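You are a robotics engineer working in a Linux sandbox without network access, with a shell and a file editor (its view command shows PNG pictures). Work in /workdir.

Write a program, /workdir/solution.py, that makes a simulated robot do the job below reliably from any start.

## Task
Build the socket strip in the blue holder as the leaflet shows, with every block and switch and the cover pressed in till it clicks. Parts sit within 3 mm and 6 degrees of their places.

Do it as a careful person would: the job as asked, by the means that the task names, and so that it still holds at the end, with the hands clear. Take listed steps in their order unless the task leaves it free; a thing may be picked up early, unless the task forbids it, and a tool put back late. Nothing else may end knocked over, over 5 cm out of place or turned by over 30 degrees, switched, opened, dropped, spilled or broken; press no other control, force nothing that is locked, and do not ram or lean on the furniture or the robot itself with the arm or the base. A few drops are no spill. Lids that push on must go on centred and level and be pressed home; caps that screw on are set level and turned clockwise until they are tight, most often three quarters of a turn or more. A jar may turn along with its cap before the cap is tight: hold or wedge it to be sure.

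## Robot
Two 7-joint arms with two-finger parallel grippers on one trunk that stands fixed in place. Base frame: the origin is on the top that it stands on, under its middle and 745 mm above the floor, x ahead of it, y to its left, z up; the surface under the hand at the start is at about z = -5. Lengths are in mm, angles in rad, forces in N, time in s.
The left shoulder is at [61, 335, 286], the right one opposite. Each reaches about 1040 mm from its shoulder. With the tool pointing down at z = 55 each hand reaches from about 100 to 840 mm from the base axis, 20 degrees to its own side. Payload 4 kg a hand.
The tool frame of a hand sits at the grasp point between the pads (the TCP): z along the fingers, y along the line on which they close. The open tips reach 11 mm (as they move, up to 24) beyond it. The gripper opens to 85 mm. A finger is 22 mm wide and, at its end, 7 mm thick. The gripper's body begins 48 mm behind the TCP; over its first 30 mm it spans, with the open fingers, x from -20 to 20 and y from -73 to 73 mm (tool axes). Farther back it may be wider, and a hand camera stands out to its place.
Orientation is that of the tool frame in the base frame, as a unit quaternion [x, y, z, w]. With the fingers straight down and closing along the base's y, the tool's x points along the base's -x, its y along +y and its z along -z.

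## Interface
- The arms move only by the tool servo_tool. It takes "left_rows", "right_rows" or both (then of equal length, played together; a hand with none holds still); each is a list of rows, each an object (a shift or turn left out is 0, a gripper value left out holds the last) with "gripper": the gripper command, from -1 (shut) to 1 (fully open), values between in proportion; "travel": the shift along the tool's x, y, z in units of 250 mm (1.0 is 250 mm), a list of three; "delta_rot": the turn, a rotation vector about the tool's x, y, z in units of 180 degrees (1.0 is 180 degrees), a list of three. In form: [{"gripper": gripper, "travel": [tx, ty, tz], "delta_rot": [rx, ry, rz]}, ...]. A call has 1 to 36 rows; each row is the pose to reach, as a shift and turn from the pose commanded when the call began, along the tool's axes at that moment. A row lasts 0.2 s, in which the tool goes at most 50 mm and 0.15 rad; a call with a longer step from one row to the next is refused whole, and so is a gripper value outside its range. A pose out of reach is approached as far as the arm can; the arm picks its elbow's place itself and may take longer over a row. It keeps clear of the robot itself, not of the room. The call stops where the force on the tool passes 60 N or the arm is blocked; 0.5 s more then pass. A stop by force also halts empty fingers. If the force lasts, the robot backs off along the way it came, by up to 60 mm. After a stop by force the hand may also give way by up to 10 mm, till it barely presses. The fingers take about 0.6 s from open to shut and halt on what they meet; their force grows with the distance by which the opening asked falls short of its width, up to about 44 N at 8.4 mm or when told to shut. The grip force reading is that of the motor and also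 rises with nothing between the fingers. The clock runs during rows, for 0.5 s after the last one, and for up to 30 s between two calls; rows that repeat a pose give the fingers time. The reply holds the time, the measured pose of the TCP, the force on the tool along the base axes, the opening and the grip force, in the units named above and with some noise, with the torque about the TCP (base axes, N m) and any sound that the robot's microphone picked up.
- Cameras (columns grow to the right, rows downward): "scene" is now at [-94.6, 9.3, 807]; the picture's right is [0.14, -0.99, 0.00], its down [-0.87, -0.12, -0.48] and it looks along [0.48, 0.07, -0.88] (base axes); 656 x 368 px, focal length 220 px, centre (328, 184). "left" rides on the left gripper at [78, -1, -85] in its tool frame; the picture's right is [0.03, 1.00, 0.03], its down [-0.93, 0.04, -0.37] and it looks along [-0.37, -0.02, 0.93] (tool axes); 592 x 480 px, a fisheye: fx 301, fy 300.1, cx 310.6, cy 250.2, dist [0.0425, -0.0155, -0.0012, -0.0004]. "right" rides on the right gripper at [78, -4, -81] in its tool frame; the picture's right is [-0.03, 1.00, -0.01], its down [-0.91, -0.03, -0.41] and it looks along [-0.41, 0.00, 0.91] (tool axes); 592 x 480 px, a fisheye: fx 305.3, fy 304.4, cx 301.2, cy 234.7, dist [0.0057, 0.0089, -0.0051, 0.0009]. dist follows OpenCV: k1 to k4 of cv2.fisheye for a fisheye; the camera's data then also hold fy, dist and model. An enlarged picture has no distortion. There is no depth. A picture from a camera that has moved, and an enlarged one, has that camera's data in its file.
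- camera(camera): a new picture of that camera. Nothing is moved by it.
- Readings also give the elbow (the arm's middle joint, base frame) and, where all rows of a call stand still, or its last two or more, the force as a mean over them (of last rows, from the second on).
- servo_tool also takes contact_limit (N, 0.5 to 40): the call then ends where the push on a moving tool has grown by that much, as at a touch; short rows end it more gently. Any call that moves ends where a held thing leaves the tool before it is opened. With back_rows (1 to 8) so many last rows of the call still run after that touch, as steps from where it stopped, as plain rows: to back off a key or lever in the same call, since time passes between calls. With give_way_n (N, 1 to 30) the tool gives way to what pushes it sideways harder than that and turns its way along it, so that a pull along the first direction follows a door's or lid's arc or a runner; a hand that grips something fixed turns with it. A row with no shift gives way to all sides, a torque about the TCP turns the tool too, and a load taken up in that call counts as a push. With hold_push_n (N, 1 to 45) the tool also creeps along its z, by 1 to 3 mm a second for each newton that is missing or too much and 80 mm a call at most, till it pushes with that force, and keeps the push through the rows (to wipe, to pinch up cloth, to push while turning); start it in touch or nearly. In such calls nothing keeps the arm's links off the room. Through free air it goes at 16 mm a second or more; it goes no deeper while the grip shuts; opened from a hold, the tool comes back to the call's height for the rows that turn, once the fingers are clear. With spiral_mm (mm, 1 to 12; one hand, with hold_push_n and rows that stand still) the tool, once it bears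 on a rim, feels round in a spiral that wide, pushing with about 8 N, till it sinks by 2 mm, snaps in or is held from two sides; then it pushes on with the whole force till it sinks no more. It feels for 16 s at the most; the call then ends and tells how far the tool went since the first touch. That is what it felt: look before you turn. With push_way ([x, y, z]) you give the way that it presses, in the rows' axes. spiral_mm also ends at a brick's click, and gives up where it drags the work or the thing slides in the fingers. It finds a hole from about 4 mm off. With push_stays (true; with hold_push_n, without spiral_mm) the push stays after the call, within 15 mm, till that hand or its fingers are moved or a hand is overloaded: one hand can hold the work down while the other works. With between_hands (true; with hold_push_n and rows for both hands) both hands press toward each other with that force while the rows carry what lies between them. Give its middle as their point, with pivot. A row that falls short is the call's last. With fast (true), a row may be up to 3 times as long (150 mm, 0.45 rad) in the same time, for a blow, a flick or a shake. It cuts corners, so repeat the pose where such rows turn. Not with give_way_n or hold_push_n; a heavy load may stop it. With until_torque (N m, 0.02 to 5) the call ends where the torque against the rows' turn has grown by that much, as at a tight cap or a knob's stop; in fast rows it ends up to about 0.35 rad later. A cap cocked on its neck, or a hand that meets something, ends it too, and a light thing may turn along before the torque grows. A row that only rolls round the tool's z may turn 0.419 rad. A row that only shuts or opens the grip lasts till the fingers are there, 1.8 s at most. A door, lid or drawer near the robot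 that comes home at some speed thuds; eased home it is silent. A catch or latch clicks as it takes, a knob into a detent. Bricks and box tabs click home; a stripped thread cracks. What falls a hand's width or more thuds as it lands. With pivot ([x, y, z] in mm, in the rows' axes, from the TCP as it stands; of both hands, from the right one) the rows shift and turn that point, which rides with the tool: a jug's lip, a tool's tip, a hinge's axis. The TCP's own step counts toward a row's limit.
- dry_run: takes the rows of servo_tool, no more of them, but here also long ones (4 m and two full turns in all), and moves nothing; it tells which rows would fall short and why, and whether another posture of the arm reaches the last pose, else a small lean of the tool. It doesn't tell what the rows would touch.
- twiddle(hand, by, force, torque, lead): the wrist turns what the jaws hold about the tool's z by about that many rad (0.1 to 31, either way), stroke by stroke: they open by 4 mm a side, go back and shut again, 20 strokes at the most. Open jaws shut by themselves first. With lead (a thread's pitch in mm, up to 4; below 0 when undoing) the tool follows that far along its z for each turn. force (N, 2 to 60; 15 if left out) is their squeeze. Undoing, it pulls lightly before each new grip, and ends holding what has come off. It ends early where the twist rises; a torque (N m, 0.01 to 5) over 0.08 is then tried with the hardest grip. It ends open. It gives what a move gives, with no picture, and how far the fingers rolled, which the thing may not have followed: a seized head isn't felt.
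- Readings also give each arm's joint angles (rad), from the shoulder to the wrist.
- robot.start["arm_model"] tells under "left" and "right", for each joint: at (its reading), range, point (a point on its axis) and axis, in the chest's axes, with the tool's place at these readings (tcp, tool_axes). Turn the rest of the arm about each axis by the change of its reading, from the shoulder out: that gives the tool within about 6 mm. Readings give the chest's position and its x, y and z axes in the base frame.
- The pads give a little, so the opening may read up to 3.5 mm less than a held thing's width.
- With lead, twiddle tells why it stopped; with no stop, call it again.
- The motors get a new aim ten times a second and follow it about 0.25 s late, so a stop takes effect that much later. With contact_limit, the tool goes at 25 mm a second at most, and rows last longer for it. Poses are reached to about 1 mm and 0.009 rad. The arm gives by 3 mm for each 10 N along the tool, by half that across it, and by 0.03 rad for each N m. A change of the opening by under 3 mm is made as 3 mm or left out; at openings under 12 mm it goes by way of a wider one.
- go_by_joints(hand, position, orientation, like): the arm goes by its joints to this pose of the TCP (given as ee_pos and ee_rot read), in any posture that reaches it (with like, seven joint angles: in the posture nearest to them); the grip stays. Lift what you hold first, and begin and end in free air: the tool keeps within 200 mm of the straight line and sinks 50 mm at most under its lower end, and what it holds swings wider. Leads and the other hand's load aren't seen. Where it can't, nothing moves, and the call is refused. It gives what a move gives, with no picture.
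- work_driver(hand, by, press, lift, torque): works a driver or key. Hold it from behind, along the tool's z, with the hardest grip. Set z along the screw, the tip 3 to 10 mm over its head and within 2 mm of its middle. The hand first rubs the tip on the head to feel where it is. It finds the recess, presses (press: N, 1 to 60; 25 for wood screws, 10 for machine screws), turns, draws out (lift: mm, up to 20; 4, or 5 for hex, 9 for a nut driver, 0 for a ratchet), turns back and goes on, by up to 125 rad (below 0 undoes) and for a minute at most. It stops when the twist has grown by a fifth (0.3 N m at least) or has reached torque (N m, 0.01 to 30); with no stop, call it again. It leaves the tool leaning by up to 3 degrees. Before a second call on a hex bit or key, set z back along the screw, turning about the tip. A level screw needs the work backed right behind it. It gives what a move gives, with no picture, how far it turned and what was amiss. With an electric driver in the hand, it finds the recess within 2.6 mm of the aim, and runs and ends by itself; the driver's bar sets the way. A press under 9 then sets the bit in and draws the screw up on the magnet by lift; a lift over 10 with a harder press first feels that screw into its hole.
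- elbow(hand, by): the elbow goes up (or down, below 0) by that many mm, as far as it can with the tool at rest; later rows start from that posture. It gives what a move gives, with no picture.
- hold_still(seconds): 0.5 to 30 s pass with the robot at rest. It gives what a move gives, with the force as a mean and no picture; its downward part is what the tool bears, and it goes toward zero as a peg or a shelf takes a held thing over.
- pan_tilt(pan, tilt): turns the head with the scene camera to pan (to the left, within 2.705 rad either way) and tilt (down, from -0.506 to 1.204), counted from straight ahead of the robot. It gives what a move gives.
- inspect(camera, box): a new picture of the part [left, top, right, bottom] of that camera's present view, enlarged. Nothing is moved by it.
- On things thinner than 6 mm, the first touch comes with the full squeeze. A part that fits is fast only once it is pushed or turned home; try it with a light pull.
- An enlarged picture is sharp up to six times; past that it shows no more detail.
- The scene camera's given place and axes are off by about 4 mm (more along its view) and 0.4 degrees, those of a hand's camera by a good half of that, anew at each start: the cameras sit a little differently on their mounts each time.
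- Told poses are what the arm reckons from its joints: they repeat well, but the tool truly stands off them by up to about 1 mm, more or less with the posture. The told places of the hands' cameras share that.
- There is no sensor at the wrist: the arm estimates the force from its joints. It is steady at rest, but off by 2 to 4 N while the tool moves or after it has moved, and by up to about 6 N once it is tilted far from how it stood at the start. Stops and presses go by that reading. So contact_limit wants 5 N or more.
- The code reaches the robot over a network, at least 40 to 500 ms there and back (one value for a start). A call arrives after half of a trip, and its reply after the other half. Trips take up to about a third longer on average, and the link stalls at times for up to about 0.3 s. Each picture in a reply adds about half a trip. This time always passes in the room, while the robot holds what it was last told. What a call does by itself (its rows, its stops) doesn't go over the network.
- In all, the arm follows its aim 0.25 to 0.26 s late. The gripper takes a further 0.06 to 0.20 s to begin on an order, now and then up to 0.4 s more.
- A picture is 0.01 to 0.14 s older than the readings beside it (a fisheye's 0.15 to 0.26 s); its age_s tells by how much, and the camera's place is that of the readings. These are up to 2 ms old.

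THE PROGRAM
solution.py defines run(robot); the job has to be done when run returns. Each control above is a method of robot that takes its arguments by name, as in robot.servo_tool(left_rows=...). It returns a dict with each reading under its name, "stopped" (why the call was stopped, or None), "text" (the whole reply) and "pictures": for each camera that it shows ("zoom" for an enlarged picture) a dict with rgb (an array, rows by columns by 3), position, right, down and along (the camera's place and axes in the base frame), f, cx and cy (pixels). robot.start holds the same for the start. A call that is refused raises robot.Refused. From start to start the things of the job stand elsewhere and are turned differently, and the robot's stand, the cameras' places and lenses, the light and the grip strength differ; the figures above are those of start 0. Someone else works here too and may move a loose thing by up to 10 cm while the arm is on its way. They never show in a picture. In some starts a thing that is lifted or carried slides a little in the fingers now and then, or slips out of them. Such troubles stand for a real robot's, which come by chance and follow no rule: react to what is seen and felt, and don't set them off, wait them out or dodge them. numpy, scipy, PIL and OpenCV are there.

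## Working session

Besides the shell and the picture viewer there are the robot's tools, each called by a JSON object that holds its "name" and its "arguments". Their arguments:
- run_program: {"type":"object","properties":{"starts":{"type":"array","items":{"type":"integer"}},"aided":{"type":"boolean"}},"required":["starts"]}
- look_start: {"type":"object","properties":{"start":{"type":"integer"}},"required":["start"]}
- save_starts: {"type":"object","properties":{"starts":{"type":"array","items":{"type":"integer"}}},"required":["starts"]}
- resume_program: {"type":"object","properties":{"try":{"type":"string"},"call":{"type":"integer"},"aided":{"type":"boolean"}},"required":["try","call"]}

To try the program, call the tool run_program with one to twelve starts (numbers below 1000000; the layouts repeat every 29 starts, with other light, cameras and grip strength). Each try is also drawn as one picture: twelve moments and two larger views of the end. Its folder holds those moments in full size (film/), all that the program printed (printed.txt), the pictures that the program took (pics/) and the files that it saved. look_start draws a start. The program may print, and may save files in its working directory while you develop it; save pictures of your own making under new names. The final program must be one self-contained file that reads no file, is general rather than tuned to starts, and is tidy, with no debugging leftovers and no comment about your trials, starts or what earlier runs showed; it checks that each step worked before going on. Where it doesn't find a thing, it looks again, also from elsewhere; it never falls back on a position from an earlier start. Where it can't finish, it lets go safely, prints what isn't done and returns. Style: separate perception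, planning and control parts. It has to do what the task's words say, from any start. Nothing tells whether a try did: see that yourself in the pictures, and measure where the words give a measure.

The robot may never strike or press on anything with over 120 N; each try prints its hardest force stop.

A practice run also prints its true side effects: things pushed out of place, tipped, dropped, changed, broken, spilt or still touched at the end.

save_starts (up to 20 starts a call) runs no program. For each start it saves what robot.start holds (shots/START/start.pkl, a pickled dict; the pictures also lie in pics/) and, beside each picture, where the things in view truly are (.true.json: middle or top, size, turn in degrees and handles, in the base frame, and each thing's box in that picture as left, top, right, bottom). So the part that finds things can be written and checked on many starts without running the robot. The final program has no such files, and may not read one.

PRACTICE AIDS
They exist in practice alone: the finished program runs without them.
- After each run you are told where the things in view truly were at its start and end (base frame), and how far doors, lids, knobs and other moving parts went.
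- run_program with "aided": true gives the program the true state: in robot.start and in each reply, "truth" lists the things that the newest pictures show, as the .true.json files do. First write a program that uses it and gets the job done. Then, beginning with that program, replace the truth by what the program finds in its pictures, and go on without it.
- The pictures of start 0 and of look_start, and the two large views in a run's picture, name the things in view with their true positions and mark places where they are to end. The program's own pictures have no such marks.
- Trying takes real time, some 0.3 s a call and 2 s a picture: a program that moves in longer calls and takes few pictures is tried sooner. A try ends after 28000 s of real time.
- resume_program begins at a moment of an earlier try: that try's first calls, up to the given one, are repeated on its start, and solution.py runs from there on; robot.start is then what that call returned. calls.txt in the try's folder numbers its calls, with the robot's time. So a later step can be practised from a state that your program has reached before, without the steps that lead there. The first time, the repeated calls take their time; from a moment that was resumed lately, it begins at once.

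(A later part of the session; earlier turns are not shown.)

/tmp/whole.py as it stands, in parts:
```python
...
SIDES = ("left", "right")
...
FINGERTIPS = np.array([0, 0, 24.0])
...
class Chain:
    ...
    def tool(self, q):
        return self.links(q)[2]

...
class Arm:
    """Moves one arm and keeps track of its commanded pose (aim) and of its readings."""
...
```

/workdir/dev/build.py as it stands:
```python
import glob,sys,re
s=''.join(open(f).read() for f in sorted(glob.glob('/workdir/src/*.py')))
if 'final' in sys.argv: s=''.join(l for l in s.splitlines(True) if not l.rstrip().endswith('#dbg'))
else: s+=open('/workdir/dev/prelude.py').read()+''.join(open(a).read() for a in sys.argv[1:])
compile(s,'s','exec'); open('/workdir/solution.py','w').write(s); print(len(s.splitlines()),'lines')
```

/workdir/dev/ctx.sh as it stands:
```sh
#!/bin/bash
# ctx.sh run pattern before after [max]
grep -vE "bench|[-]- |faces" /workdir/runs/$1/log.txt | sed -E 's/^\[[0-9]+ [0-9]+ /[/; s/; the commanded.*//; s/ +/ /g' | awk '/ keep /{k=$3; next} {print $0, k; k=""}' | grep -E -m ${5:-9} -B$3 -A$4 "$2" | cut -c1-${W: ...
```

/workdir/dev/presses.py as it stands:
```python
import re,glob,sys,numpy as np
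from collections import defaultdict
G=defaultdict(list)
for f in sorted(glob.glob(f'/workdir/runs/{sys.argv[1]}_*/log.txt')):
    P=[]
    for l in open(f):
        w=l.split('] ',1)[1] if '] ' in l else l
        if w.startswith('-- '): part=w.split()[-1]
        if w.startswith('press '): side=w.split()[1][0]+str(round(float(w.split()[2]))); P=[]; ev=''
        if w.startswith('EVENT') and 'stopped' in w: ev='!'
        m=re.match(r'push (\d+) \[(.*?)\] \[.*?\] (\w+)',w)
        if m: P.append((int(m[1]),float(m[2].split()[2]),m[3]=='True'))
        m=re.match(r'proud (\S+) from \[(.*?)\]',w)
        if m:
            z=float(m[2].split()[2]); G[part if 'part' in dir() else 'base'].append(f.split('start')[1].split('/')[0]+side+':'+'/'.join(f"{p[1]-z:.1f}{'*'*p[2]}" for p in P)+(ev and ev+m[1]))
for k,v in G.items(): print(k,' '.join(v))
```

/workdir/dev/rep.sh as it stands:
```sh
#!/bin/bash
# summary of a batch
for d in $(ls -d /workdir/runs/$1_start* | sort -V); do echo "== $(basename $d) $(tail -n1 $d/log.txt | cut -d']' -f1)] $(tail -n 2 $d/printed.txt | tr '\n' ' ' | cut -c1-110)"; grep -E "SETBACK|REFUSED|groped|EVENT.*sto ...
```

{"name": "run_program", "arguments": {"starts": [1,2,3,4,6,7,8,9,10,11], "aided": true}}

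```text
start 1: the program ran to its end; ended at 874 s after 361 calls; force stops 0; side effects: none; picture: runs/022_start1/film.png
truly, at the start (base frame, mm): brass contact rail middle [243.0, 428.0, 8.0], turned -84.0 degrees; brass contact rail middle [278.0, 432.0, 8.0], turned -84.0 degrees; mains connector middle [237.0, -13.0, 5.0], turned -63.0 degrees; fuse carrier middle [171.0, -132.0, 0.0], turned 11.0 degrees; overload breaker middle [391.0, -10.0, 3.0], turned -178.0 degrees; pilot lamp middle [200.0, 73.0, 0.0], turned 57.0 degrees; red rocker switch middle [75.0, 69.0, 1.0], turned 137.0 degrees; outlet block middle [294.0, 199.0, 11.0], turned -149.0 degrees; yellow rocker switch middle [445.0, -68.0, 1.0], turned 169.0 degrees; outlet block middle [356.0, 61.0, 11.0], turned 96.0 degrees; green rocker switch middle [274.0, 244.0, 1.0], turned -159.0 degrees; outlet block middle [550.0, -79.0, 11.0], turned 176.0 degrees; blue rocker switch middle [181.0, 161.0, 1.0], turned -27.0 degrees; outlet block middle [290.0, 74.0, 11.0], turned -91.0 degrees; charger block middle [292.0, 657.0, 4.0], turned 26.0 degrees; socket strip cover middle [354.0, 411.0, 10.0], turned -80.0 degrees
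truly, at the end (base frame, mm): brass contact rail middle [243.0, 428.0, 8.0], turned -84.0 degrees; brass contact rail middle [153.0, 413.0, 17.0], turned -84.0 degrees; mains connector middle [237.0, -13.0, 5.0], turned -63.0 degrees; fuse carrier middle [171.0, -132.0, 0.0], turned 11.0 degrees; overload breaker middle [391.0, -10.0, 3.0], turned -178.0 degrees; pilot lamp middle [200.0, 73.0, 0.0], turned 57.0 degrees; red rocker switch middle [75.0, 69.0, 1.0], turned 137.0 degrees; outlet block middle [294.0, 199.0, 11.0], turned -149.0 degrees; yellow rocker switch middle [445.0, -68.0, 1.0], turned 169.0 degrees; outlet block middle [356.0, 61.0, 11.0], turned 96.0 degrees; green rocker switch middle [274.0, 244.0, 1.0], turned -159.0 degrees; outlet block middle [550.0, -79.0, 11.0], turned 176.0 degrees; blue rocker switch middle [181.0, 161.0, 1.0], turned -27.0 degrees; outlet block middle [290.0, 74.0, 11.0], turned -91.0 degrees; charger block middle [292.0, 657.0, 4.0], turned 26.0 degrees; socket strip cover middle [354.0, 411.0, 10.0], turned -80.0 degrees
Stopped: the fingers missed the rail.
Not done: rail, rail, mains, fuse, breaker, lamp, outlet, outlet, outlet, outlet, charger, red switch, yellow switch, green switch, blue switch, cover.

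start 2: the program ran to its end; ended at 957 s after 438 calls; force stops 0; side effects: none; picture: runs/022_start2/film.png
truly, at the start (base frame, mm): brass contact rail middle [335.0, 375.0, 5.0], turned -95.0 degrees; brass contact rail middle [369.0, 372.0, 5.0], turned -95.0 degrees; mains connector middle [259.0, 12.0, 2.0], turned 93.0 degrees; fuse carrier middle [201.0, 99.0, -3.0], turned 175.0 degrees; overload breaker middle [431.0, -59.0, 0.0], turned -179.0 degrees; pilot lamp middle [143.0, -86.0, -3.0], turned -152.0 degrees; red rocker switch middle [325.0, -101.0, -1.0], turned -99.0 degrees; outlet block middle [502.0, 401.0, 8.0], turned -8.0 degrees; yellow rocker switch middle [376.0, 110.0, -1.0], turned 105.0 degrees; outlet block middle [19.0, 145.0, 8.0], turned -100.0 degrees; green rocker switch middle [312.0, 83.0, -1.0], turned 38.0 degrees; outlet block middle [459.0, -216.0, 8.0], turned 100.0 degrees; blue rocker switch middle [462.0, 14.0, -1.0], turned 50.0 degrees; outlet block middle [427.0, 147.0, 8.0], turned -51.0 degrees; charger block middle [531.0, -95.0, 1.0], turned 138.0 degrees; socket strip cover middle [426.0, 387.0, 8.0], turned -92.0 degrees
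truly, at the end (base frame, mm): brass contact rail middle [244.0, 383.0, 10.0], turned -95.0 degrees; brass contact rail middle [369.0, 372.0, 5.0], turned -95.0 degrees; mains connector middle [259.0, 12.0, 2.0], turned 93.0 degrees; fuse carrier middle [201.0, 99.0, -3.0], turned 175.0 degrees; overload breaker middle [431.0, -59.0, 0.0], turned -179.0 degrees; pilot lamp middle [143.0, -86.0, -3.0], turned -152.0 degrees; red rocker switch middle [325.0, -101.0, -1.0], turned -99.0 degrees; outlet block middle [502.0, 401.0, 8.0], turned -8.0 degrees; yellow rocker switch middle [376.0, 110.0, -1.0], turned 105.0 degrees; outlet block middle [19.0, 145.0, 8.0], turned -100.0 degrees; green rocker switch middle [312.0, 83.0, -1.0], turned 38.0 degrees; outlet block middle [459.0, -216.0, 8.0], turned 100.0 degrees; blue rocker switch middle [462.0, 14.0, -1.0], turned 50.0 degrees; outlet block middle [427.0, 147.0, 8.0], turned -51.0 degrees; charger block middle [531.0, -95.0, 1.0], turned 138.0 degrees; socket strip cover middle [426.0, 387.0, 8.0], turned -92.0 degrees
Stopped: the fingers missed the rail.
Not done: rail, rail, mains, fuse, breaker, lamp, outlet, outlet, outlet, outlet, charger, red switch, yellow switch, green switch, blue switch, cover.

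start 3: the program ran to its end; ended at 954 s after 440 calls; force stops 0; side effects: none; picture: runs/022_start3/film.png
truly, at the start (base frame, mm): brass contact rail middle [344.0, 375.0, 14.0], turned -90.0 degrees; brass contact rail middle [379.0, 375.0, 14.0], turned -90.0 degrees; mains connector middle [314.0, 63.0, 11.0], turned -177.0 degrees; fuse carrier middle [125.0, 259.0, 6.0], turned 95.0 degrees; overload breaker middle [329.0, -5.0, 9.0], turned -92.0 degrees; pilot lamp middle [189.0, 211.0, 6.0], turned -130.0 degrees; red rocker switch middle [415.0, 179.0, 7.0], turned 42.0 degrees; outlet block middle [349.0, 592.0, 17.0], turned -36.0 degrees; yellow rocker switch middle [465.0, 34.0, 7.0], turned 62.0 degrees; outlet block middle [107.0, 77.0, 17.0], turned -179.0 degrees; green rocker switch middle [410.0, 122.0, 7.0], turned -162.0 degrees; outlet block middle [473.0, -236.0, 17.0], turned -148.0 degrees; blue rocker switch middle [197.0, 109.0, 7.0], turned -113.0 degrees; outlet block middle [247.0, -1.0, 17.0], turned -82.0 degrees; charger block middle [331.0, 140.0, 10.0], turned -144.0 degrees; socket strip cover middle [466.0, 411.0, 16.0], turned -96.0 degrees
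truly, at the end (base frame, mm): brass contact rail middle [344.0, 375.0, 14.0], turned -90.0 degrees; brass contact rail middle [250.0, 378.0, 23.0], turned 90.0 degrees; mains connector middle [314.0, 63.0, 11.0], turned -177.0 degrees; fuse carrier middle [125.0, 259.0, 6.0], turned 95.0 degrees; overload breaker middle [329.0, -5.0, 9.0], turned -92.0 degrees; pilot lamp middle [189.0, 211.0, 6.0], turned -130.0 degrees; red rocker switch middle [415.0, 179.0, 7.0], turned 42.0 degrees; outlet block middle [349.0, 592.0, 17.0], turned -36.0 degrees; yellow rocker switch middle [465.0, 34.0, 7.0], turned 62.0 degrees; outlet block middle [107.0, 77.0, 17.0], turned -179.0 degrees; green rocker switch middle [410.0, 122.0, 7.0], turned -162.0 degrees; outlet block middle [473.0, -236.0, 17.0], turned -148.0 degrees; blue rocker switch middle [197.0, 109.0, 7.0], turned -113.0 degrees; outlet block middle [247.0, -1.0, 17.0], turned -82.0 degrees; charger block middle [331.0, 140.0, 10.0], turned -144.0 degrees; socket strip cover middle [466.0, 411.0, 16.0], turned -96.0 degrees
Stopped: the fingers missed the rail.
Not done: rail, rail, mains, fuse, breaker, lamp, outlet, outlet, outlet, outlet, charger, red switch, yellow switch, green switch, blue switch, cover.

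start 4: the program ran to its end; ended at 2124 s after 1103 calls; force stops 0; side effects: none; picture: runs/022_start4/film.png
truly, at the start (base frame, mm): brass contact rail middle [316.0, 274.0, 9.0], turned -86.0 degrees; brass contact rail middle [350.0, 276.0, 9.0], turned -86.0 degrees; mains connector middle [299.0, -8.0, 6.0], turned -29.0 degrees; fuse carrier middle [143.0, -50.0, 1.0], turned -112.0 degrees; overload breaker middle [154.0, 20.0, 4.0], turned -7.0 degrees; pilot lamp middle [110.0, 60.0, 1.0], turned -129.0 degrees; red rocker switch middle [255.0, -26.0, 2.0], turned -59.0 degrees; outlet block middle [156.0, 470.0, 12.0], turned 123.0 degrees; yellow rocker switch middle [249.0, -234.0, 2.0], turned 159.0 degrees; outlet block middle [405.0, 10.0, 12.0], turned -140.0 degrees; green rocker switch middle [324.0, 61.0, 2.0], turned 108.0 degrees; outlet block middle [164.0, -164.0, 12.0], turned 2.0 degrees; blue rocker switch middle [279.0, -186.0, 2.0], turned 69.0 degrees; outlet block middle [405.0, -190.0, 12.0], turned 66.0 degrees; charger block middle [348.0, -44.0, 5.0], turned 2.0 degrees; socket strip cover middle [414.0, 247.0, 11.0], turned -88.0 degrees
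truly, at the end (base frame, mm): brass contact rail middle [224.0, 267.0, 13.0], turned -86.0 degrees; brass contact rail middle [268.0, 271.0, 13.0], turned -86.0 degrees; mains connector middle [235.0, 434.0, 20.0], turned -86.0 degrees; fuse carrier middle [236.0, 412.0, 20.0], turned 94.0 degrees; overload breaker middle [237.0, 394.0, 23.0], turned 94.0 degrees; pilot lamp middle [239.0, 376.0, 27.0], turned -86.0 degrees; red rocker switch middle [240.0, 355.0, 21.0], turned -87.0 degrees; outlet block middle [255.0, 136.0, 20.0], turned 94.0 degrees; yellow rocker switch middle [244.0, 292.0, 21.0], turned 94.0 degrees; outlet block middle [246.0, 261.0, 20.0], turned -86.0 degrees; green rocker switch middle [324.0, 61.0, 2.0], turned 108.0 degrees; outlet block middle [242.0, 323.0, 20.0], turned -86.0 degrees; blue rocker switch middle [279.0, -186.0, 2.0], turned 69.0 degrees; outlet block middle [251.0, 198.0, 21.0], turned 94.0 degrees; charger block middle [348.0, -44.0, 5.0], turned 2.0 degrees; socket strip cover middle [414.0, 247.0, 11.0], turned -88.0 degrees
Stopped: the yellow switch is nowhere to be seen.
Not done: charger, yellow switch, green switch, blue switch, cover.

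start 6: the program ran to its end; ended at 2402 s after 1214 calls; force stops 1, the hardest at 60 N; side effects: none; picture: runs/022_start6/film.png
truly, at the start (base frame, mm): brass contact rail middle [250.0, 303.0, 6.0], turned -85.0 degrees; brass contact rail middle [284.0, 306.0, 6.0], turned -85.0 degrees; mains connector middle [360.0, -111.0, 3.0], turned -114.0 degrees; fuse carrier middle [381.0, -2.0, -2.0], turned 96.0 degrees; overload breaker middle [311.0, 134.0, 1.0], turned 90.0 degrees; pilot lamp middle [193.0, 26.0, -2.0], turned -141.0 degrees; red rocker switch middle [330.0, 79.0, -1.0], turned -54.0 degrees; outlet block middle [59.0, 116.0, 9.0], turned -34.0 degrees; yellow rocker switch middle [240.0, -52.0, -1.0], turned -64.0 degrees; outlet block middle [134.0, -205.0, 9.0], turned 23.0 degrees; green rocker switch middle [387.0, 70.0, -1.0], turned 173.0 degrees; outlet block middle [272.0, 29.0, 9.0], turned 84.0 degrees; blue rocker switch middle [116.0, 135.0, -1.0], turned -25.0 degrees; outlet block middle [183.0, -76.0, 9.0], turned 178.0 degrees; charger block middle [262.0, 494.0, 2.0], turned -150.0 degrees; socket strip cover middle [381.0, 329.0, 9.0], turned 89.0 degrees
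truly, at the end (base frame, mm): brass contact rail middle [203.0, 299.0, 10.0], turned -85.0 degrees; brass contact rail middle [159.0, 295.0, 10.0], turned -85.0 degrees; mains connector middle [166.0, 461.0, 17.0], turned 95.0 degrees; fuse carrier middle [168.0, 439.0, 17.0], turned -85.0 degrees; overload breaker middle [169.0, 420.0, 19.0], turned -85.0 degrees; pilot lamp middle [171.0, 400.0, 17.0], turned -86.0 degrees; red rocker switch middle [173.0, 382.0, 19.0], turned 96.0 degrees; outlet block middle [192.0, 164.0, 17.0], turned -85.0 degrees; yellow rocker switch middle [178.0, 320.0, 18.0], turned 95.0 degrees; outlet block middle [187.0, 227.0, 17.0], turned -85.0 degrees; green rocker switch middle [184.0, 257.0, 19.0], turned -85.0 degrees; outlet block middle [181.0, 289.0, 17.0], turned 95.0 degrees; blue rocker switch middle [189.0, 195.0, 18.0], turned -85.0 degrees; outlet block middle [176.0, 351.0, 17.0], turned 95.0 degrees; charger block middle [195.0, 131.0, 17.0], turned 95.0 degrees; socket strip cover middle [180.0, 296.0, 17.0], turned -85.0 degrees
The socket strip is built.

start 7: the program ran to its end; ended at 2277 s after 1218 calls; force stops 1, the hardest at 64 N; side effects: none; picture: runs/022_start7/film.png
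truly, at the start (base frame, mm): brass contact rail middle [318.0, 167.0, 11.0], turned -93.0 degrees; brass contact rail middle [350.0, 166.0, 11.0], turned -93.0 degrees; mains connector middle [442.0, -109.0, 8.0], turned -178.0 degrees; fuse carrier middle [473.0, 9.0, 4.0], turned 73.0 degrees; overload breaker middle [167.0, -31.0, 6.0], turned 22.0 degrees; pilot lamp middle [494.0, 133.0, 4.0], turned -92.0 degrees; red rocker switch middle [229.0, -252.0, 5.0], turned -122.0 degrees; outlet block middle [378.0, 372.0, 14.0], turned -108.0 degrees; yellow rocker switch middle [265.0, -79.0, 5.0], turned -18.0 degrees; outlet block middle [357.0, -174.0, 14.0], turned 105.0 degrees; green rocker switch middle [315.0, -66.0, 5.0], turned -56.0 degrees; outlet block middle [48.0, -152.0, 14.0], turned -109.0 degrees; blue rocker switch middle [147.0, -114.0, 5.0], turned 129.0 degrees; outlet block middle [349.0, -249.0, 14.0], turned -69.0 degrees; charger block middle [58.0, -244.0, 7.0], turned -69.0 degrees; socket strip cover middle [402.0, 152.0, 14.0], turned -91.0 degrees
truly, at the end (base frame, mm): brass contact rail middle [226.0, 172.0, 15.0], turned -93.0 degrees; brass contact rail middle [268.0, 170.0, 15.0], turned -93.0 degrees; mains connector middle [255.0, 325.0, 21.0], turned 87.0 degrees; fuse carrier middle [254.0, 304.0, 21.0], turned -93.0 degrees; overload breaker middle [253.0, 286.0, 23.0], turned -93.0 degrees; pilot lamp middle [252.0, 268.0, 21.0], turned -93.0 degrees; red rocker switch middle [252.0, 251.0, 23.0], turned -92.0 degrees; outlet block middle [250.0, 222.0, 21.0], turned 87.0 degrees; yellow rocker switch middle [248.0, 192.0, 23.0], turned -94.0 degrees; outlet block middle [244.0, 105.0, 21.0], turned 87.0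 degrees; green rocker switch middle [245.0, 134.0, 23.0], turned -93.0 degrees; outlet block middle [241.0, 47.0, 21.0], turned -93.0 degrees; blue rocker switch middle [242.0, 76.0, 23.0], turned 87.0 degrees; outlet block middle [247.0, 163.0, 21.0], turned -93.0 degrees; charger block middle [58.0, -244.0, 7.0], turned -69.0 degrees; socket strip cover middle [402.0, 152.0, 14.0], turned -91.0 degrees
Stopped: no free way for the left arm.
Not done: charger, cover.

start 8: the program ran to its end; ended at 1740 s after 998 calls; force stops 0; side effects: none; picture: runs/022_start8/film.png
truly, at the start (base frame, mm): brass contact rail middle [299.0, 250.0, 7.0], turned -94.0 degrees; brass contact rail middle [331.0, 248.0, 7.0], turned -94.0 degrees; mains connector middle [157.0, -152.0, 4.0], turned 134.0 degrees; fuse carrier middle [80.0, -106.0, 0.0], turned -34.0 degrees; overload breaker middle [195.0, -43.0, 3.0], turned 21.0 degrees; pilot lamp middle [204.0, 34.0, 0.0], turned -23.0 degrees; red rocker switch middle [487.0, -170.0, 1.0], turned 26.0 degrees; outlet block middle [214.0, 492.0, 10.0], turned -115.0 degrees; yellow rocker switch middle [124.0, -250.0, 1.0], turned -94.0 degrees; outlet block middle [356.0, 10.0, 10.0], turned 55.0 degrees; green rocker switch middle [104.0, 48.0, 1.0], turned 101.0 degrees; outlet block middle [283.0, -14.0, 10.0], turned 178.0 degrees; blue rocker switch middle [310.0, -92.0, 1.0], turned 11.0 degrees; outlet block middle [284.0, -163.0, 10.0], turned 113.0 degrees; charger block middle [354.0, -190.0, 3.0], turned -123.0 degrees; socket strip cover middle [420.0, 235.0, 10.0], turned -98.0 degrees
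truly, at the end (base frame, mm): brass contact rail middle [249.0, 254.0, 11.0], turned -94.0 degrees; brass contact rail middle [207.0, 257.0, 11.0], turned -94.0 degrees; mains connector middle [240.0, 410.0, 18.0], turned -94.0 degrees; fuse carrier middle [239.0, 390.0, 18.0], turned -94.0 degrees; overload breaker middle [237.0, 371.0, 19.0], turned -94.0 degrees; pilot lamp middle [235.0, 353.0, 18.0], turned -94.0 degrees; red rocker switch middle [234.0, 336.0, 19.0], turned -94.0 degrees; outlet block middle [228.0, 248.0, 18.0], turned -94.0 degrees; yellow rocker switch middle [230.0, 277.0, 19.0], turned -94.0 degrees; outlet block middle [232.0, 307.0, 18.0], turned 86.0 degrees; green rocker switch middle [226.0, 218.0, 19.0], turned -94.0 degrees; outlet block middle [224.0, 189.0, 18.0], turned -94.0 degrees; blue rocker switch middle [222.0, 160.0, 19.0], turned 86.0 degrees; outlet block middle [219.0, 130.0, 18.0], turned 86.0 degrees; charger block middle [217.0, 99.0, 18.0], turned -94.0 degrees; socket strip cover middle [228.0, 255.0, 17.0], turned -94.0 degrees
The socket strip is built.

start 9: the program ran to its end; ended at 2008 s after 1053 calls; force stops 0; side effects: none; picture: runs/022_start9/film.png
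truly, at the start (base frame, mm): brass contact rail middle [307.0, 239.0, 7.0], turned -84.0 degrees; brass contact rail middle [341.0, 243.0, 7.0], turned -84.0 degrees; mains connector middle [374.0, -10.0, 4.0], turned 154.0 degrees; fuse carrier middle [203.0, -43.0, -1.0], turned -124.0 degrees; overload breaker middle [72.0, -154.0, 2.0], turned -107.0 degrees; pilot lamp middle [154.0, 16.0, -1.0], turned 87.0 degrees; red rocker switch middle [264.0, -240.0, 1.0], turned 24.0 degrees; outlet block middle [312.0, 431.0, 10.0], turned 8.0 degrees; yellow rocker switch middle [262.0, -126.0, 1.0], turned -146.0 degrees; outlet block middle [461.0, -111.0, 10.0], turned 99.0 degrees; green rocker switch middle [437.0, 12.0, 1.0], turned -28.0 degrees; outlet block middle [398.0, -105.0, 10.0], turned 170.0 degrees; blue rocker switch middle [401.0, -175.0, 1.0], turned -122.0 degrees; outlet block middle [426.0, -233.0, 10.0], turned -23.0 degrees; charger block middle [322.0, -92.0, 3.0], turned 50.0 degrees; socket strip cover middle [422.0, 235.0, 10.0], turned -91.0 degrees
truly, at the end (base frame, mm): brass contact rail middle [261.0, 234.0, 11.0], turned -84.0 degrees; brass contact rail middle [215.0, 229.0, 11.0], turned -84.0 degrees; mains connector middle [220.0, 399.0, 19.0], turned 97.0 degrees; fuse carrier middle [223.0, 377.0, 19.0], turned -84.0 degrees; overload breaker middle [225.0, 357.0, 20.0], turned -84.0 degrees; pilot lamp middle [227.0, 337.0, 19.0], turned -84.0 degrees; red rocker switch middle [229.0, 319.0, 20.0], turned 96.0 degrees; outlet block middle [232.0, 287.0, 19.0], turned -84.0 degrees; yellow rocker switch middle [236.0, 255.0, 20.0], turned 96.0 degrees; outlet block middle [252.0, 96.0, 19.0], turned 96.0 degrees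; green rocker switch middle [242.0, 192.0, 20.0], turned -84.0 degrees; outlet block middle [239.0, 223.0, 19.0], turned 96.0 degrees; blue rocker switch middle [249.0, 128.0, 20.0], turned 96.0 degrees; outlet block middle [246.0, 160.0, 19.0], turned -84.0 degrees; charger block middle [256.0, 62.0, 18.0], turned 96.0 degrees; socket strip cover middle [238.0, 231.0, 18.0], turned -84.0 degrees
The socket strip is built.

start 10: the program ran to its end; ended at 1605 s after 995 calls; force stops 0; side effects: none; picture: runs/022_start10/film.png
truly, at the start (base frame, mm): brass contact rail middle [355.0, 378.0, 4.0], turned -95.0 degrees; brass contact rail middle [386.0, 375.0, 4.0], turned -95.0 degrees; mains connector middle [486.0, 607.0, 1.0], turned 168.0 degrees; fuse carrier middle [212.0, -124.0, -3.0], turned -5.0 degrees; overload breaker middle [352.0, 126.0, -1.0], turned 135.0 degrees; pilot lamp middle [318.0, 71.0, -3.0], turned -145.0 degrees; red rocker switch middle [283.0, 19.0, -2.0], turned -87.0 degrees; outlet block middle [394.0, 194.0, 7.0], turned -38.0 degrees; yellow rocker switch middle [260.0, 165.0, -2.0], turned -5.0 degrees; outlet block middle [228.0, 12.0, 7.0], turned -88.0 degrees; green rocker switch middle [204.0, 71.0, -2.0], turned 110.0 degrees; outlet block middle [141.0, -55.0, 7.0], turned -159.0 degrees; blue rocker switch middle [254.0, -74.0, -2.0], turned -121.0 degrees; outlet block middle [364.0, 31.0, 7.0], turned 48.0 degrees; charger block middle [400.0, 107.0, 0.0], turned -136.0 degrees; socket strip cover middle [478.0, 376.0, 6.0], turned -89.0 degrees
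truly, at the end (base frame, mm): brass contact rail middle [263.0, 386.0, 8.0], turned 85.0 degrees; brass contact rail middle [305.0, 382.0, 8.0], turned -95.0 degrees; mains connector middle [297.0, 537.0, 14.0], turned -95.0 degrees; fuse carrier middle [296.0, 517.0, 14.0], turned -95.0 degrees; overload breaker middle [294.0, 499.0, 16.0], turned -95.0 degrees; pilot lamp middle [293.0, 481.0, 14.0], turned 86.0 degrees; red rocker switch middle [291.0, 464.0, 16.0], turned -95.0 degrees; outlet block middle [283.0, 377.0, 14.0], turned -95.0 degrees; yellow rocker switch middle [286.0, 406.0, 16.0], turned 86.0 degrees; outlet block middle [274.0, 261.0, 15.0], turned -95.0 degrees; green rocker switch middle [281.0, 348.0, 16.0], turned -95.0 degrees; outlet block middle [278.0, 319.0, 14.0], turned -95.0 degrees; blue rocker switch middle [276.0, 290.0, 16.0], turned 85.0 degrees; outlet block middle [288.0, 435.0, 15.0], turned 85.0 degrees; charger block middle [270.0, 230.0, 14.0], turned 85.0 degrees; socket strip cover middle [284.0, 384.0, 14.0], turned -95.0 degrees
The socket strip is built.

start 11: the program ran to its end; ended at 2014 s after 1038 calls; force stops 0; side effects: none; picture: runs/022_start11/film.png
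truly, at the start (base frame, mm): brass contact rail middle [340.0, 177.0, 7.0], turned -94.0 degrees; brass contact rail middle [374.0, 175.0, 7.0], turned -94.0 degrees; mains connector middle [171.0, -45.0, 4.0], turned -57.0 degrees; fuse carrier middle [403.0, -27.0, -1.0], turned 93.0 degrees; overload breaker middle [174.0, -355.0, 2.0], turned 21.0 degrees; pilot lamp middle [401.0, -102.0, -1.0], turned -87.0 degrees; red rocker switch middle [378.0, -228.0, 0.0], turned 92.0 degrees; outlet block middle [343.0, 382.0, 10.0], turned 100.0 degrees; yellow rocker switch middle [354.0, -316.0, 0.0], turned -50.0 degrees; outlet block middle [229.0, -114.0, 10.0], turned -150.0 degrees; green rocker switch middle [553.0, -265.0, 0.0], turned -15.0 degrees; outlet block middle [429.0, -203.0, 10.0], turned 163.0 degrees; blue rocker switch middle [512.0, -340.0, 0.0], turned -23.0 degrees; outlet block middle [67.0, -122.0, 10.0], turned 22.0 degrees; charger block middle [225.0, -270.0, 3.0], turned 89.0 degrees; socket strip cover middle [460.0, 230.0, 9.0], turned -93.0 degrees
truly, at the end (base frame, mm): brass contact rail middle [292.0, 180.0, 11.0], turned -94.0 degrees; brass contact rail middle [247.0, 183.0, 11.0], turned -94.0 degrees; mains connector middle [280.0, 347.0, 18.0], turned -93.0 degrees; fuse carrier middle [279.0, 326.0, 18.0], turned 87.0 degrees; overload breaker middle [277.0, 306.0, 19.0], turned -93.0 degrees; pilot lamp middle [276.0, 286.0, 18.0], turned 86.0 degrees; red rocker switch middle [275.0, 268.0, 19.0], turned -94.0 degrees; outlet block middle [261.0, 48.0, 18.0], turned 86.0 degrees; yellow rocker switch middle [271.0, 205.0, 19.0], turned -93.0 degrees; outlet block middle [273.0, 236.0, 18.0], turned -94.0 degrees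; green rocker switch middle [267.0, 142.0, 19.0], turned 86.0 degrees; outlet block middle [265.0, 111.0, 18.0], turned 86.0 degrees; blue rocker switch middle [263.0, 79.0, 19.0], turned 86.0 degrees; outlet block middle [269.0, 173.0, 18.0], turned 87.0 degrees; charger block middle [259.0, 14.0, 18.0], turned -94.0 degrees; socket strip cover middle [270.0, 181.0, 17.0], turned -94.0 degrees
The socket strip is built.
```

```bash
cd /workdir; sort -k2 -n /tmp/mem.txt | head -2; pkill -f "free -m"; dev/rep.sh 022 7 110 | cut -c1-120; W=150 dev/ctx.sh 022_start2 SETBACK 12 0 1
```

```text
20:04:48 1650 1.53
20:04:58 1652 1.45
== 022_start1 [866 696 c359] Stopped: the fingers missed the rail. Not done: rail, rail, mains, fuse, breaker, lamp, out
[206 251 c96] SETBACK the rail does not go home
[286 315 c125] SETBACK no way to bring the rail to its seat
[394 401 c170] SETBACK the fingers missed the rail
[490 462 c210] SETBACK the rail is not where it was
[574 513 c239] SETBACK no way to bring the rail to its seat
[676 574 c284] SETBACK the fingers missed the rail
[757 627 c314] SETBACK no way to bring the rail to its seat
== 022_start2 [948 769 c432] Stopped: the fingers missed the rail. Not done: rail, rail, mains, fuse, breaker, lamp, out
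[164 210 c67] EVENT stopped in row 4 (left hand): the held thing left the tool
[166 211 c69] SETBACK the left arm fell short: stopped in row 4 (left hand): the held thing left the tool
[269 284 c113] REFUSED go_by_joints it found no way there; nothing moved
[272 288 c114] REFUSED go_by_joints it found no way there; nothing moved
[276 292 c116] REFUSED go_by_joints it found no way there; nothing moved
[276 292 c116] REFUSED go_by_joints it found no way there; nothing moved
[320 333 c148] SETBACK the rail does not go home
== 022_start3 [943 706 c438] Stopped: the fingers missed the rail. Not done: rail, rail, mains, fuse, breaker, lamp, out
[221 214 c113] SETBACK the rail does not go home
[322 298 c157] SETBACK the fingers missed the rail
[420 363 c201] SETBACK the fingers missed the rail
[522 437 c248] SETBACK the fingers missed the rail
[628 507 c294] SETBACK the fingers missed the rail
[725 567 c342] SETBACK the fingers missed the rail
[831 633 c390] SETBACK the fingers missed the rail
== 022_start4 [2117 1669 c1098] Stopped: the yellow switch is nowhere to be seen. Not done: charger, yellow switch, gree
[295 334 c172] REFUSED go_by_joints it found no way there; nothing moved
[299 338 c174] REFUSED go_by_joints it found no way there; nothing moved
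[332 365 c197] REFUSED go_by_joints it found no way there; nothing moved
[414 426 c243] EVENT go_by_joints stopped (left hand): the held thing left the tool
[416 427 c245] SETBACK the left arm fell short: stopped (left hand): the held thing left the tool
[534 496 c294] EVENT stopped in row 5 (left hand): the held thing left the tool
[536 498 c296] SETBACK the left arm fell short: stopped in row 5 (left hand): the held thing left the tool
== 022_start6 [2387 1988 c1208] The socket strip is built. 
[99 169 c38] REFUSED go_by_joints it found no way there; nothing moved
[132 173 c39] REFUSED go_by_joints it found no way there; nothing moved
[136 175 c40] REFUSED go_by_joints it found no way there; nothing moved
[1371 1143 c723] EVENT stopped in row 4 (right hand): the force on the tool passed its limit at 60 N (the read
[1790 1515 c964] SETBACK no free way for the left arm
[1926 1620 c1017] SETBACK no free way for the left arm
[2059 1764 c1072] SETBACK no free way for the left arm
== 022_start7 [2271 1827 c1215] Stopped: no free way for the left arm. Not done: charger, cover. 
[438 434 c276] REFUSED go_by_joints it found no way there; nothing moved
[525 510 c331] SETBACK the fuse does not go home
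[624 583 c369] SETBACK the fingers missed the fuse
[724 646 c410] EVENT stopped in row 1 (left hand): the force on the tool passed its limit at 64 N (the reading
[725 647 c411] SETBACK the fingers missed the fuse
[1016 851 c575] REFUSED go_by_joints it found no way there; nothing moved
[1729 1431 c1012] SETBACK no free way for the left arm
== 022_start8 [1732 1417 c995] The socket strip is built. 
[488 474 c270] REFUSED go_by_joints it found no way there; nothing moved
[812 730 c461] SETBACK the fingers missed the outlet
[1732 1417 c995] EVENT stopped in row 4 (left hand): the held thing left the tool
== 022_start9 [2000 1600 c1050] The socket strip is built. 
[591 531 c313] REFUSED go_by_joints it found no way there; nothing moved
[1355 1105 c721] EVENT go_by_joints stopped (left hand): the held thing left the tool
[1356 1106 c722] SETBACK the left arm fell short: stopped (left hand): the held thing left the tool
[1841 1469 c975] EVENT stopped in row 5 (right hand): the held thing left the tool
[1846 1473 c978] EVENT stopped in row 8 (right hand): the force on the tool changed by as much as was asked
[1847 1475 c979] SETBACK the right arm fell short: stopped in row 5 (right hand): the held thing left the tool
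[2000 1600 c1050] EVENT stopped in row 4 (left hand): the held thing left the tool
== 022_start10 [1600 1333 c992] The socket strip is built. 
[379 388 c228] REFUSED go_by_joints it found no way there; nothing moved
[936 833 c582] EVENT go_by_joints stopped (left hand): the held thing left the tool
[938 834 c584] SETBACK the left arm fell short: stopped (left hand): the held thing left the tool
[1600 1333 c992] EVENT stopped in row 4 (left hand): the held thing left the tool
== 022_start11 [2006 1699 c1036] The socket strip is built. 
[307 328 c151] SETBACK the fingers missed the mains
[2006 1699 c1036] EVENT stopped in row 3 (left hand): the held thing left the tool
[c38] rail 0.58 [ 0.02 0.04 -0. ] k001survey
[c38] rail 0.56 [-0.02 0.1 -0. ] 
[c38] press left 20.0 [10.95 0. 2.07] 
[c45] push 10 [264.5 376.8 33. ] [0.2, 1.0, 9.2] False 0.35 
[c46] proud -1.42 from [264.5 377.81 34.42] 
[c47] rail 0.58 [ 0.02 -0.22 -0. ] 
[c47] rail 0.56 [ 0. 0.22 -0. ] 
[c51] leaflet (0, 1, 2, 3) 1.0 0.5 k002leaflet
[c51] route rail 69.11 2 [('l', 20, 2, 5, 334, 375), ('l', 20, 2, 5, 242, 382)] 
[c59] confirm rail 3 0.94 [ 0.37 1.32 -0. ] 0.1 False at [334.61 376.51 3.88] k003confirm
[c66] grip 2.06 2.0 
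[c67] EVENT servo_tool stopped in row 4 (left hand): the held thing left the tool 
[c69] SETBACK the left arm fell short: stopped in row 4 (left hand): the held thing left the tool 
```

```bash
cd /workdir && for r in 1 2 3; do W=120 dev/ctx.sh 022_start$r 'not go home' 13 0 1 | grep -E "grip|hold|base|insert|proud|press "; echo; done; for d in runs/022*; do echo $(basename $d | cut -c10-) $(grep -m1 " press " $d/log.txt | cut -d']' -f2 | cut -c7-16) $(grep -m1 proud $d/log.txt | cut -d']' -f2| cut -c1-12) $(grep -m2 " bench " $d/log.txt | awk '{print $5,$6}'); done; grep -h refusal runs/022*/log.txt | sed -E 's/^\[[^]]*\] refusal //; s/ +/ /g; s/(\.[0-9])[0-9]/\1/g' | head -12
```

```text
[c44] proud 0.94 from [174.32 422.62 34.56] 
[c64] grip 2.06 2.0 
[c72] hold [(0.78, [0.0, -0.0, 0.0], 0.0), (0.72, [4.6, 0.1, 1.8], -1.6)] k004hold
[c78] base 3 0.65 [-1.48 0.88 0. ] -84.17 at [173.38 423.04 11.03] k005base
[c84] insert 12.17 2.17 [-0.04 -0.47 5.21] 
[c86] press left 27.0 [-0. -9.74 15.42] 
[c95] proud -6.02 from [151.77 420.84 47.42] 

[c125] hold [(0.99, [0.4, -0.1, -0.1], 0.2), (0.91, [1.1, -0.2, 0.9], 0.0)] k006hold
[c133] base 4 0.65 [ 0.5 -0.03 -0. ] -94.67 at [265.01 380.37 8.7 ] k007base
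[c136] insert 12.14 2.14 [0.47 0.19 2.63] 
[c138] press left 14.0 [ -0. -10.64 13.07] 
[c147] proud -9.35 from [237.44 382.62 44.65] 

[c64] grip 2.05 2.0 
[c72] hold [(0.86, [0.0, 0.0, 0.0], 0.0), (0.8, [8.4, 0.2, 0.5], 1.4)] k004hold
[c78] base 3 0.65 [ 1.18 -0.29 0. ] -90.42 at [273.65 374.63 17.92] k005base
[c81] insert 12.11 2.11 [0.19 0.01 4.98] 
[c83] press left 14.0 [ -0. -10.64 13.04] 
[c92] proud 4.96 from [246.06 374.84 53.84] 
[c93] press left 14.0 [ -0. -10.64 13.04] 
[c102] proud 4.66 from [246.06 374.84 53.84] 
[c103] press left 14.0 [ -0. -10.64 13.04] 
[c112] proud 4.46 from [246.06 374.84 53.84] 

1 left 27.0 proud 0.94 103.21 -9.07 103.07 -7.83
10 left 14.0 proud -0.5 93.39 -9.07 93.41 -9.27
11 left 0.0 proud -0.46 101.25 -7.84 101.26 -8.01
2 left 20.0 proud -1.42 102.66 -8.98 102.83 -10.11
3 left 20.0 proud -2.89 102.13 1.75 102.51 -0.84
4 left 20.0 proud 2.78 100.39 -5.19 99.86 -2.11
6 right 14. proud -1.0 100.5 -8.21 100.56 -8.91
7 left 7.0 proud 0.06 93.79 -2.46 93.76 -2.1
8 right 0.0 proud -0.87 94.69 -6.08 94.74 -6.65
9 left 14.0 proud -0.35 102.63 -6.94 102.64 -6.98
left [-1.7 0.6 -0.0 1.8 -2.1 -0.8 -2.3] [-1.4 0.7 0. 2.0 -1.6 -0.8 0.4] [ 194.6 -122.4 104.7] [340.1 -72.0 101.1]
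left [ 0.5 0.4 -0.0 2.2 -0.4 0.7 2.4] [ 0.7 0.0 -0.0 2.5 1.1 0.0 1.0] [334.4 382.4 107.1] [316.2 591.3 185.9]
left [ 0.6 0.2 -0.0 2.3 0.4 0.4 1.7] [ 0.7 0.0 -0.0 2.5 1.1 0.0 1.0] [290.8 555.2 127.1] [316.2 591.3 185.9]
left [0.7 0.0 0.0 2.5 1.0 0.0 1.1] [ 0.7 0.3 0. 2.4 2.7 -0.7 -0.4] [316.2 591.1 185.5] [242.4 390.5 107.4]
left [0.7 0.0 0.0 2.5 1.0 0.0 1.1] [ 0.7 0.1 0.0 2.4 1.9 -0.3 0.3] [316.2 591.1 185.5] [371.5 487.8 150.8]
right [ 1.5 0.4 0.0 2.1 -0.8 0.9 -0.4] [ 1.3 0.0 0.0 2.5 -1.5 0.0 -0.1] [231.1 18.6 172.6] [143.9 28.1 183.3]
right [ 1.3 0.0 0.0 2.5 -1.5 0.0 -0.2] [ 0.7 0.1 0.0 2.4 -2.3 -0.7 0.0] [144.2 27.6 183.1] [ 96.7 -67.0 173.4]
right [ 0.9 0.2 0.0 2.4 -1.9 -0.2 0.3] [ 1.3 0.4 -0.0 2.1 -1.2 0.1 0.1 ] [176.3 -1.7 116.3] [234.1 125.7 114.4]
left [-0.8 0.7 0.0 1.8 -0.4 1.2 -0.4] [-1. 0.8 0. 1.6 -0.7 1.2 2.5] [175.1 17.4 111.4] [ 92.8 -108.7 108.3]
right [-1.2 0.1 -0.0 1.7 0.3 1.6 -1.1] [1.3 0.8 0. 1.3 0.1 0.7 2.7] [ 238.1 -554.4 340.4] [179.0 301.9 110.0]
right [ 0.0 0.4 -0.0 1.5 0.2 1.1 0.7] [1.3 0.8 0. 1.3 0.1 0.7 2.7] [ 525.8 -246.2 231.7] [179.0 301.9 110.0]
right [ 0.7 0.6 -0.0 1.4 0.1 0.9 1.7] [1.3 0.8 0. 1.3 0.1 0.7 2.7] [463. 61.8 172.4] [179.0 301.9 110.0]
```

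```bash
cd /workdir && sed -i "s/^    P=\[\]$/    P=[]; part='base'/" dev/presses.py; python dev/presses.py 022 | python -c "
import sys
for l in sys.stdin:
    w=l.split(); print(w[0],*[x for x in w[1:] if x[0]=='4' or (w[0] not in('base',) and not x.endswith('*')) or w[0]=='cover'])"; W=110 dev/ctx.sh 022_start7 'not go home' 12 0 1 | grep -vE "route|confirm"
```

```text
base 4l20:2.8
rail 1l27:-6.0 10l14:-0.3 10l0:-0.3 11l7:-0.3 11l0:-0.4 2l14:-9.4 3l14:5.0 3l14:4.7 3l14:4.5 4l20:-3.6 4l14:-3.8 6r14:-0.1 6r0:0.0 7l7:-0.6 7l0:-0.5 8r0:-0.2 8l14:0.0 9l20:-0.5 9l7:-0.6
mains 4l14:2.3/-2.7*
fuse 4l14:0.8/-3.9* 7l14:5.0/3.5/3.0/2.5/2.2 7l14:3.8/3.8/3.5/3.3/3.2 7l14:3.7/3.5/3.2/3.0/3.0
breaker 4l14:1.3/-3.8*
lamp 4l14:4.4/3.4/2.1/1.6/1.4 6l27:0.5/0.2/-0.0/-0.0/-0.1
outlet 4l14:2.6/-3.5* 4l14:2.0/0.2/-3.8* 4l7:2.7/-3.0* 4l0:2.7/0.7/-3.5*
switch 4l14:1.2/-3.8* 4l14:3.0/-4.1* 6r7:4.8/4.0/3.3/2.9/2.9!2.87 6r0:5.7/4.7/4.2/4.0/3.9 6r7:-0.1/-0.2/-0.9/-1.3/-1.4
charger
cover 10l14:1.7/0.8/0.6/-0.4*!-0.41 11l0:1.2/0.4*!0.41 6r14:1.4/0.6*!0.57 8l20:1.4/0.4*!0.38 9l14:0.6/-0.3*!-0.3
[c313] push 28 [249.8 304.6 67. ] [-2.1, 0.7, 26.5] False 0.89 
[c314] push 38 [250. 304.6 66.7] [-3.1, 0.8, 38.7] False 0.99 
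[c315] push 45 [250.1 304.5 66.6] [-2.1, 1.0, 44.4] False 1.2 
[c316] push 52 [250.4 304.2 66.5] [-2.6, 1.2, 50.9] False 1.32 
[c317] proud 3.25 from [249.95 304.82 63.25] 
[c318] press left 14.0 [ -0. -10.64 18.73] 
[c325] push 15 [250.5 304.6 66.9] [-1.1, 0.8, 16.3] False 0.14 
[c326] push 28 [250.6 304.6 66.7] [-2.1, 1.0, 25.8] False 0.14 
[c327] push 38 [250.5 304.5 66.5] [-1.8, 1.0, 37.8] False 0.46 
[c328] push 45 [250.2 304.4 66.3] [-2.2, 0.6, 46.8] False 1.02 
[c329] push 52 [250.2 304.3 66.2] [-2.5, 0.7, 49.8] False 1.02 
[c330] proud 2.95 from [249.95 304.82 63.25] 
[c331] SETBACK the fuse does not go home 
```

```bash
cd /workdir && grep -m1 " push 10" runs/022_start4/log.txt; grep -A9 -E "\-\- fuse" runs/022_start7/log.txt | grep -m1 "push 15"; grep -A9 -E "\-\- lamp" runs/022_start4/log.txt | grep -m5 "push"; cat > dev/exp_press.py <<'EOF'

def run(robot):
    side = min(SIDES, key=lambda s: robot.start[f'{s}_ee_pos'][2])
    arm = Arm(robot, side); p0 = arm.tool.p.copy(); way = (-arm.tool.R[2]).tolist()
    def show(tag, r):
        t = min(r['truth'], key=lambda t: np.linalg.norm(np.array(t['centre'])[:2] - arm.tool(FINGERTIPS)[:2]) + 99 * ('rail' in t['name']))
        print(tag, (np.array(r[f'{side}_ee_pos']) - p0).round(1), r[f'{side}_wrist_force'], t['name'][:6], t['centre'], t['tilt'], r.get('heard'), r['stopped'])
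    show('start', robot.camera(camera=side))
    def call(f, offs, **kw):
        r = robot.servo_tool(**{f'{side}_rows': [{'travel': (np.array([*o, 0.]) @ arm.tool.R / 250).tolist()} for o in offs]}, hold_push_n=f, push_way=way, **kw)
        show(f'{f} {offs[-1]}', r); return r.get('heard')
    for f in (15, 28, 38):
        if call(f, [(0, 0)] * 8, give_way_n=2.5): return
    for o in [(1.5, 0), (1.5, 0), (-3, 0), (-1.5, 0), (-1.5, 0), (3, 0), (0, 1.5), (0, 1.5), (0, -3), (0, -1.5), (0, -1.5)]:
        if call(38, [o, o]): return
EOF
python dev/build.py dev/exp_press.py
```

```text
[130 180 c46] push 10 [244.1 272.1  40.7] [-0.6, 2.9, 2.7] False 0.49
[474 462 c298] push 15 [252.5 304.6  68.3] [-0.1, -0.4, 12.5] False 0.85
[1045 853 c568] push 15 [233.8 372.9  70.2] [-1.0, 1.5, 15.8] False 1.4
[1047 856 c569] push 28 [233.5 374.   69.2] [-1.0, 2.9, 26.2] False 1.84
[1049 859 c570] push 38 [232.8 375.2  67.9] [-2.4, 4.4, 35.9] False 2.87
[1051 862 c571] push 45 [232.7 375.1  67.4] [-3.0, -0.7, 43.4] False 4.1
[1053 864 c572] push 52 [232.8 375.3  67.2] [-3.3, 0.0, 49.3] False 4.06
2081 linesgrep: warning: stray \ before -
grep: warning: stray \ before -
```

{"name": "resume_program", "arguments": {"try": "022_start7", "call": 297, "aided": true}}

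```text
start 7: the program crashed; ended at 472 s after 2 calls; force stops 0; side effects: the hand isn't clear of ps fuse1; picture: runs/023_start7/film.png
truly, at the start (base frame, mm): brass contact rail middle [318.0, 167.0, 11.0], turned -93.0 degrees; brass contact rail middle [350.0, 166.0, 11.0], turned -93.0 degrees; mains connector middle [442.0, -109.0, 8.0], turned -178.0 degrees; fuse carrier middle [473.0, 9.0, 4.0], turned 73.0 degrees; overload breaker middle [167.0, -31.0, 6.0], turned 22.0 degrees; pilot lamp middle [494.0, 133.0, 4.0], turned -92.0 degrees; red rocker switch middle [229.0, -252.0, 5.0], turned -122.0 degrees; outlet block middle [378.0, 372.0, 14.0], turned -108.0 degrees; yellow rocker switch middle [265.0, -79.0, 5.0], turned -18.0 degrees; outlet block middle [357.0, -174.0, 14.0], turned 105.0 degrees; green rocker switch middle [315.0, -66.0, 5.0], turned -56.0 degrees; outlet block middle [48.0, -152.0, 14.0], turned -109.0 degrees; blue rocker switch middle [147.0, -114.0, 5.0], turned 129.0 degrees; outlet block middle [349.0, -249.0, 14.0], turned -69.0 degrees; charger block middle [58.0, -244.0, 7.0], turned -69.0 degrees; socket strip cover middle [402.0, 152.0, 14.0], turned -91.0 degrees
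truly, at the end (base frame, mm): brass contact rail middle [227.0, 172.0, 15.0], turned -93.0 degrees; brass contact rail middle [268.0, 170.0, 15.0], turned -93.0 degrees; mains connector middle [256.0, 325.0, 21.0], turned 87.0 degrees; fuse carrier middle [254.0, 305.0, 30.0], turned -93.0 degrees; overload breaker middle [167.0, -31.0, 6.0], turned 22.0 degrees; pilot lamp middle [494.0, 133.0, 4.0], turned -92.0 degrees; red rocker switch middle [229.0, -252.0, 5.0], turned -122.0 degrees; outlet block middle [378.0, 372.0, 14.0], turned -108.0 degrees; yellow rocker switch middle [265.0, -79.0, 5.0], turned -18.0 degrees; outlet block middle [357.0, -174.0, 14.0], turned 105.0 degrees; green rocker switch middle [315.0, -66.0, 5.0], turned -56.0 degrees; outlet block middle [48.0, -152.0, 14.0], turned -109.0 degrees; blue rocker switch middle [147.0, -114.0, 5.0], turned 129.0 degrees; outlet block middle [349.0, -249.0, 14.0], turned -69.0 degrees; charger block middle [58.0, -244.0, 7.0], turned -69.0 degrees; socket strip cover middle [402.0, 152.0, 14.0], turned -91.0 degrees
Traceback (most recent call last):
  File "solution.py", line 2074, in run
    show('start', robot.camera(camera=side))
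    ~~~~^^^^^^^^^^^^^^^^^^^^^^^^^^^^^^^^^^^^
  File "solution.py", line 2073, in show
    print(tag, (np.array(r[f'{side}_ee_pos']) - p0).round(1), r[f'{side}_wrist_force'], t['name'][:6], t['centre'], t['tilt'], r.get('heard'), r['stopped'])
                         ~^^^^^^^^^^^^^^^^^^
KeyError: 'left_ee_pos'
```

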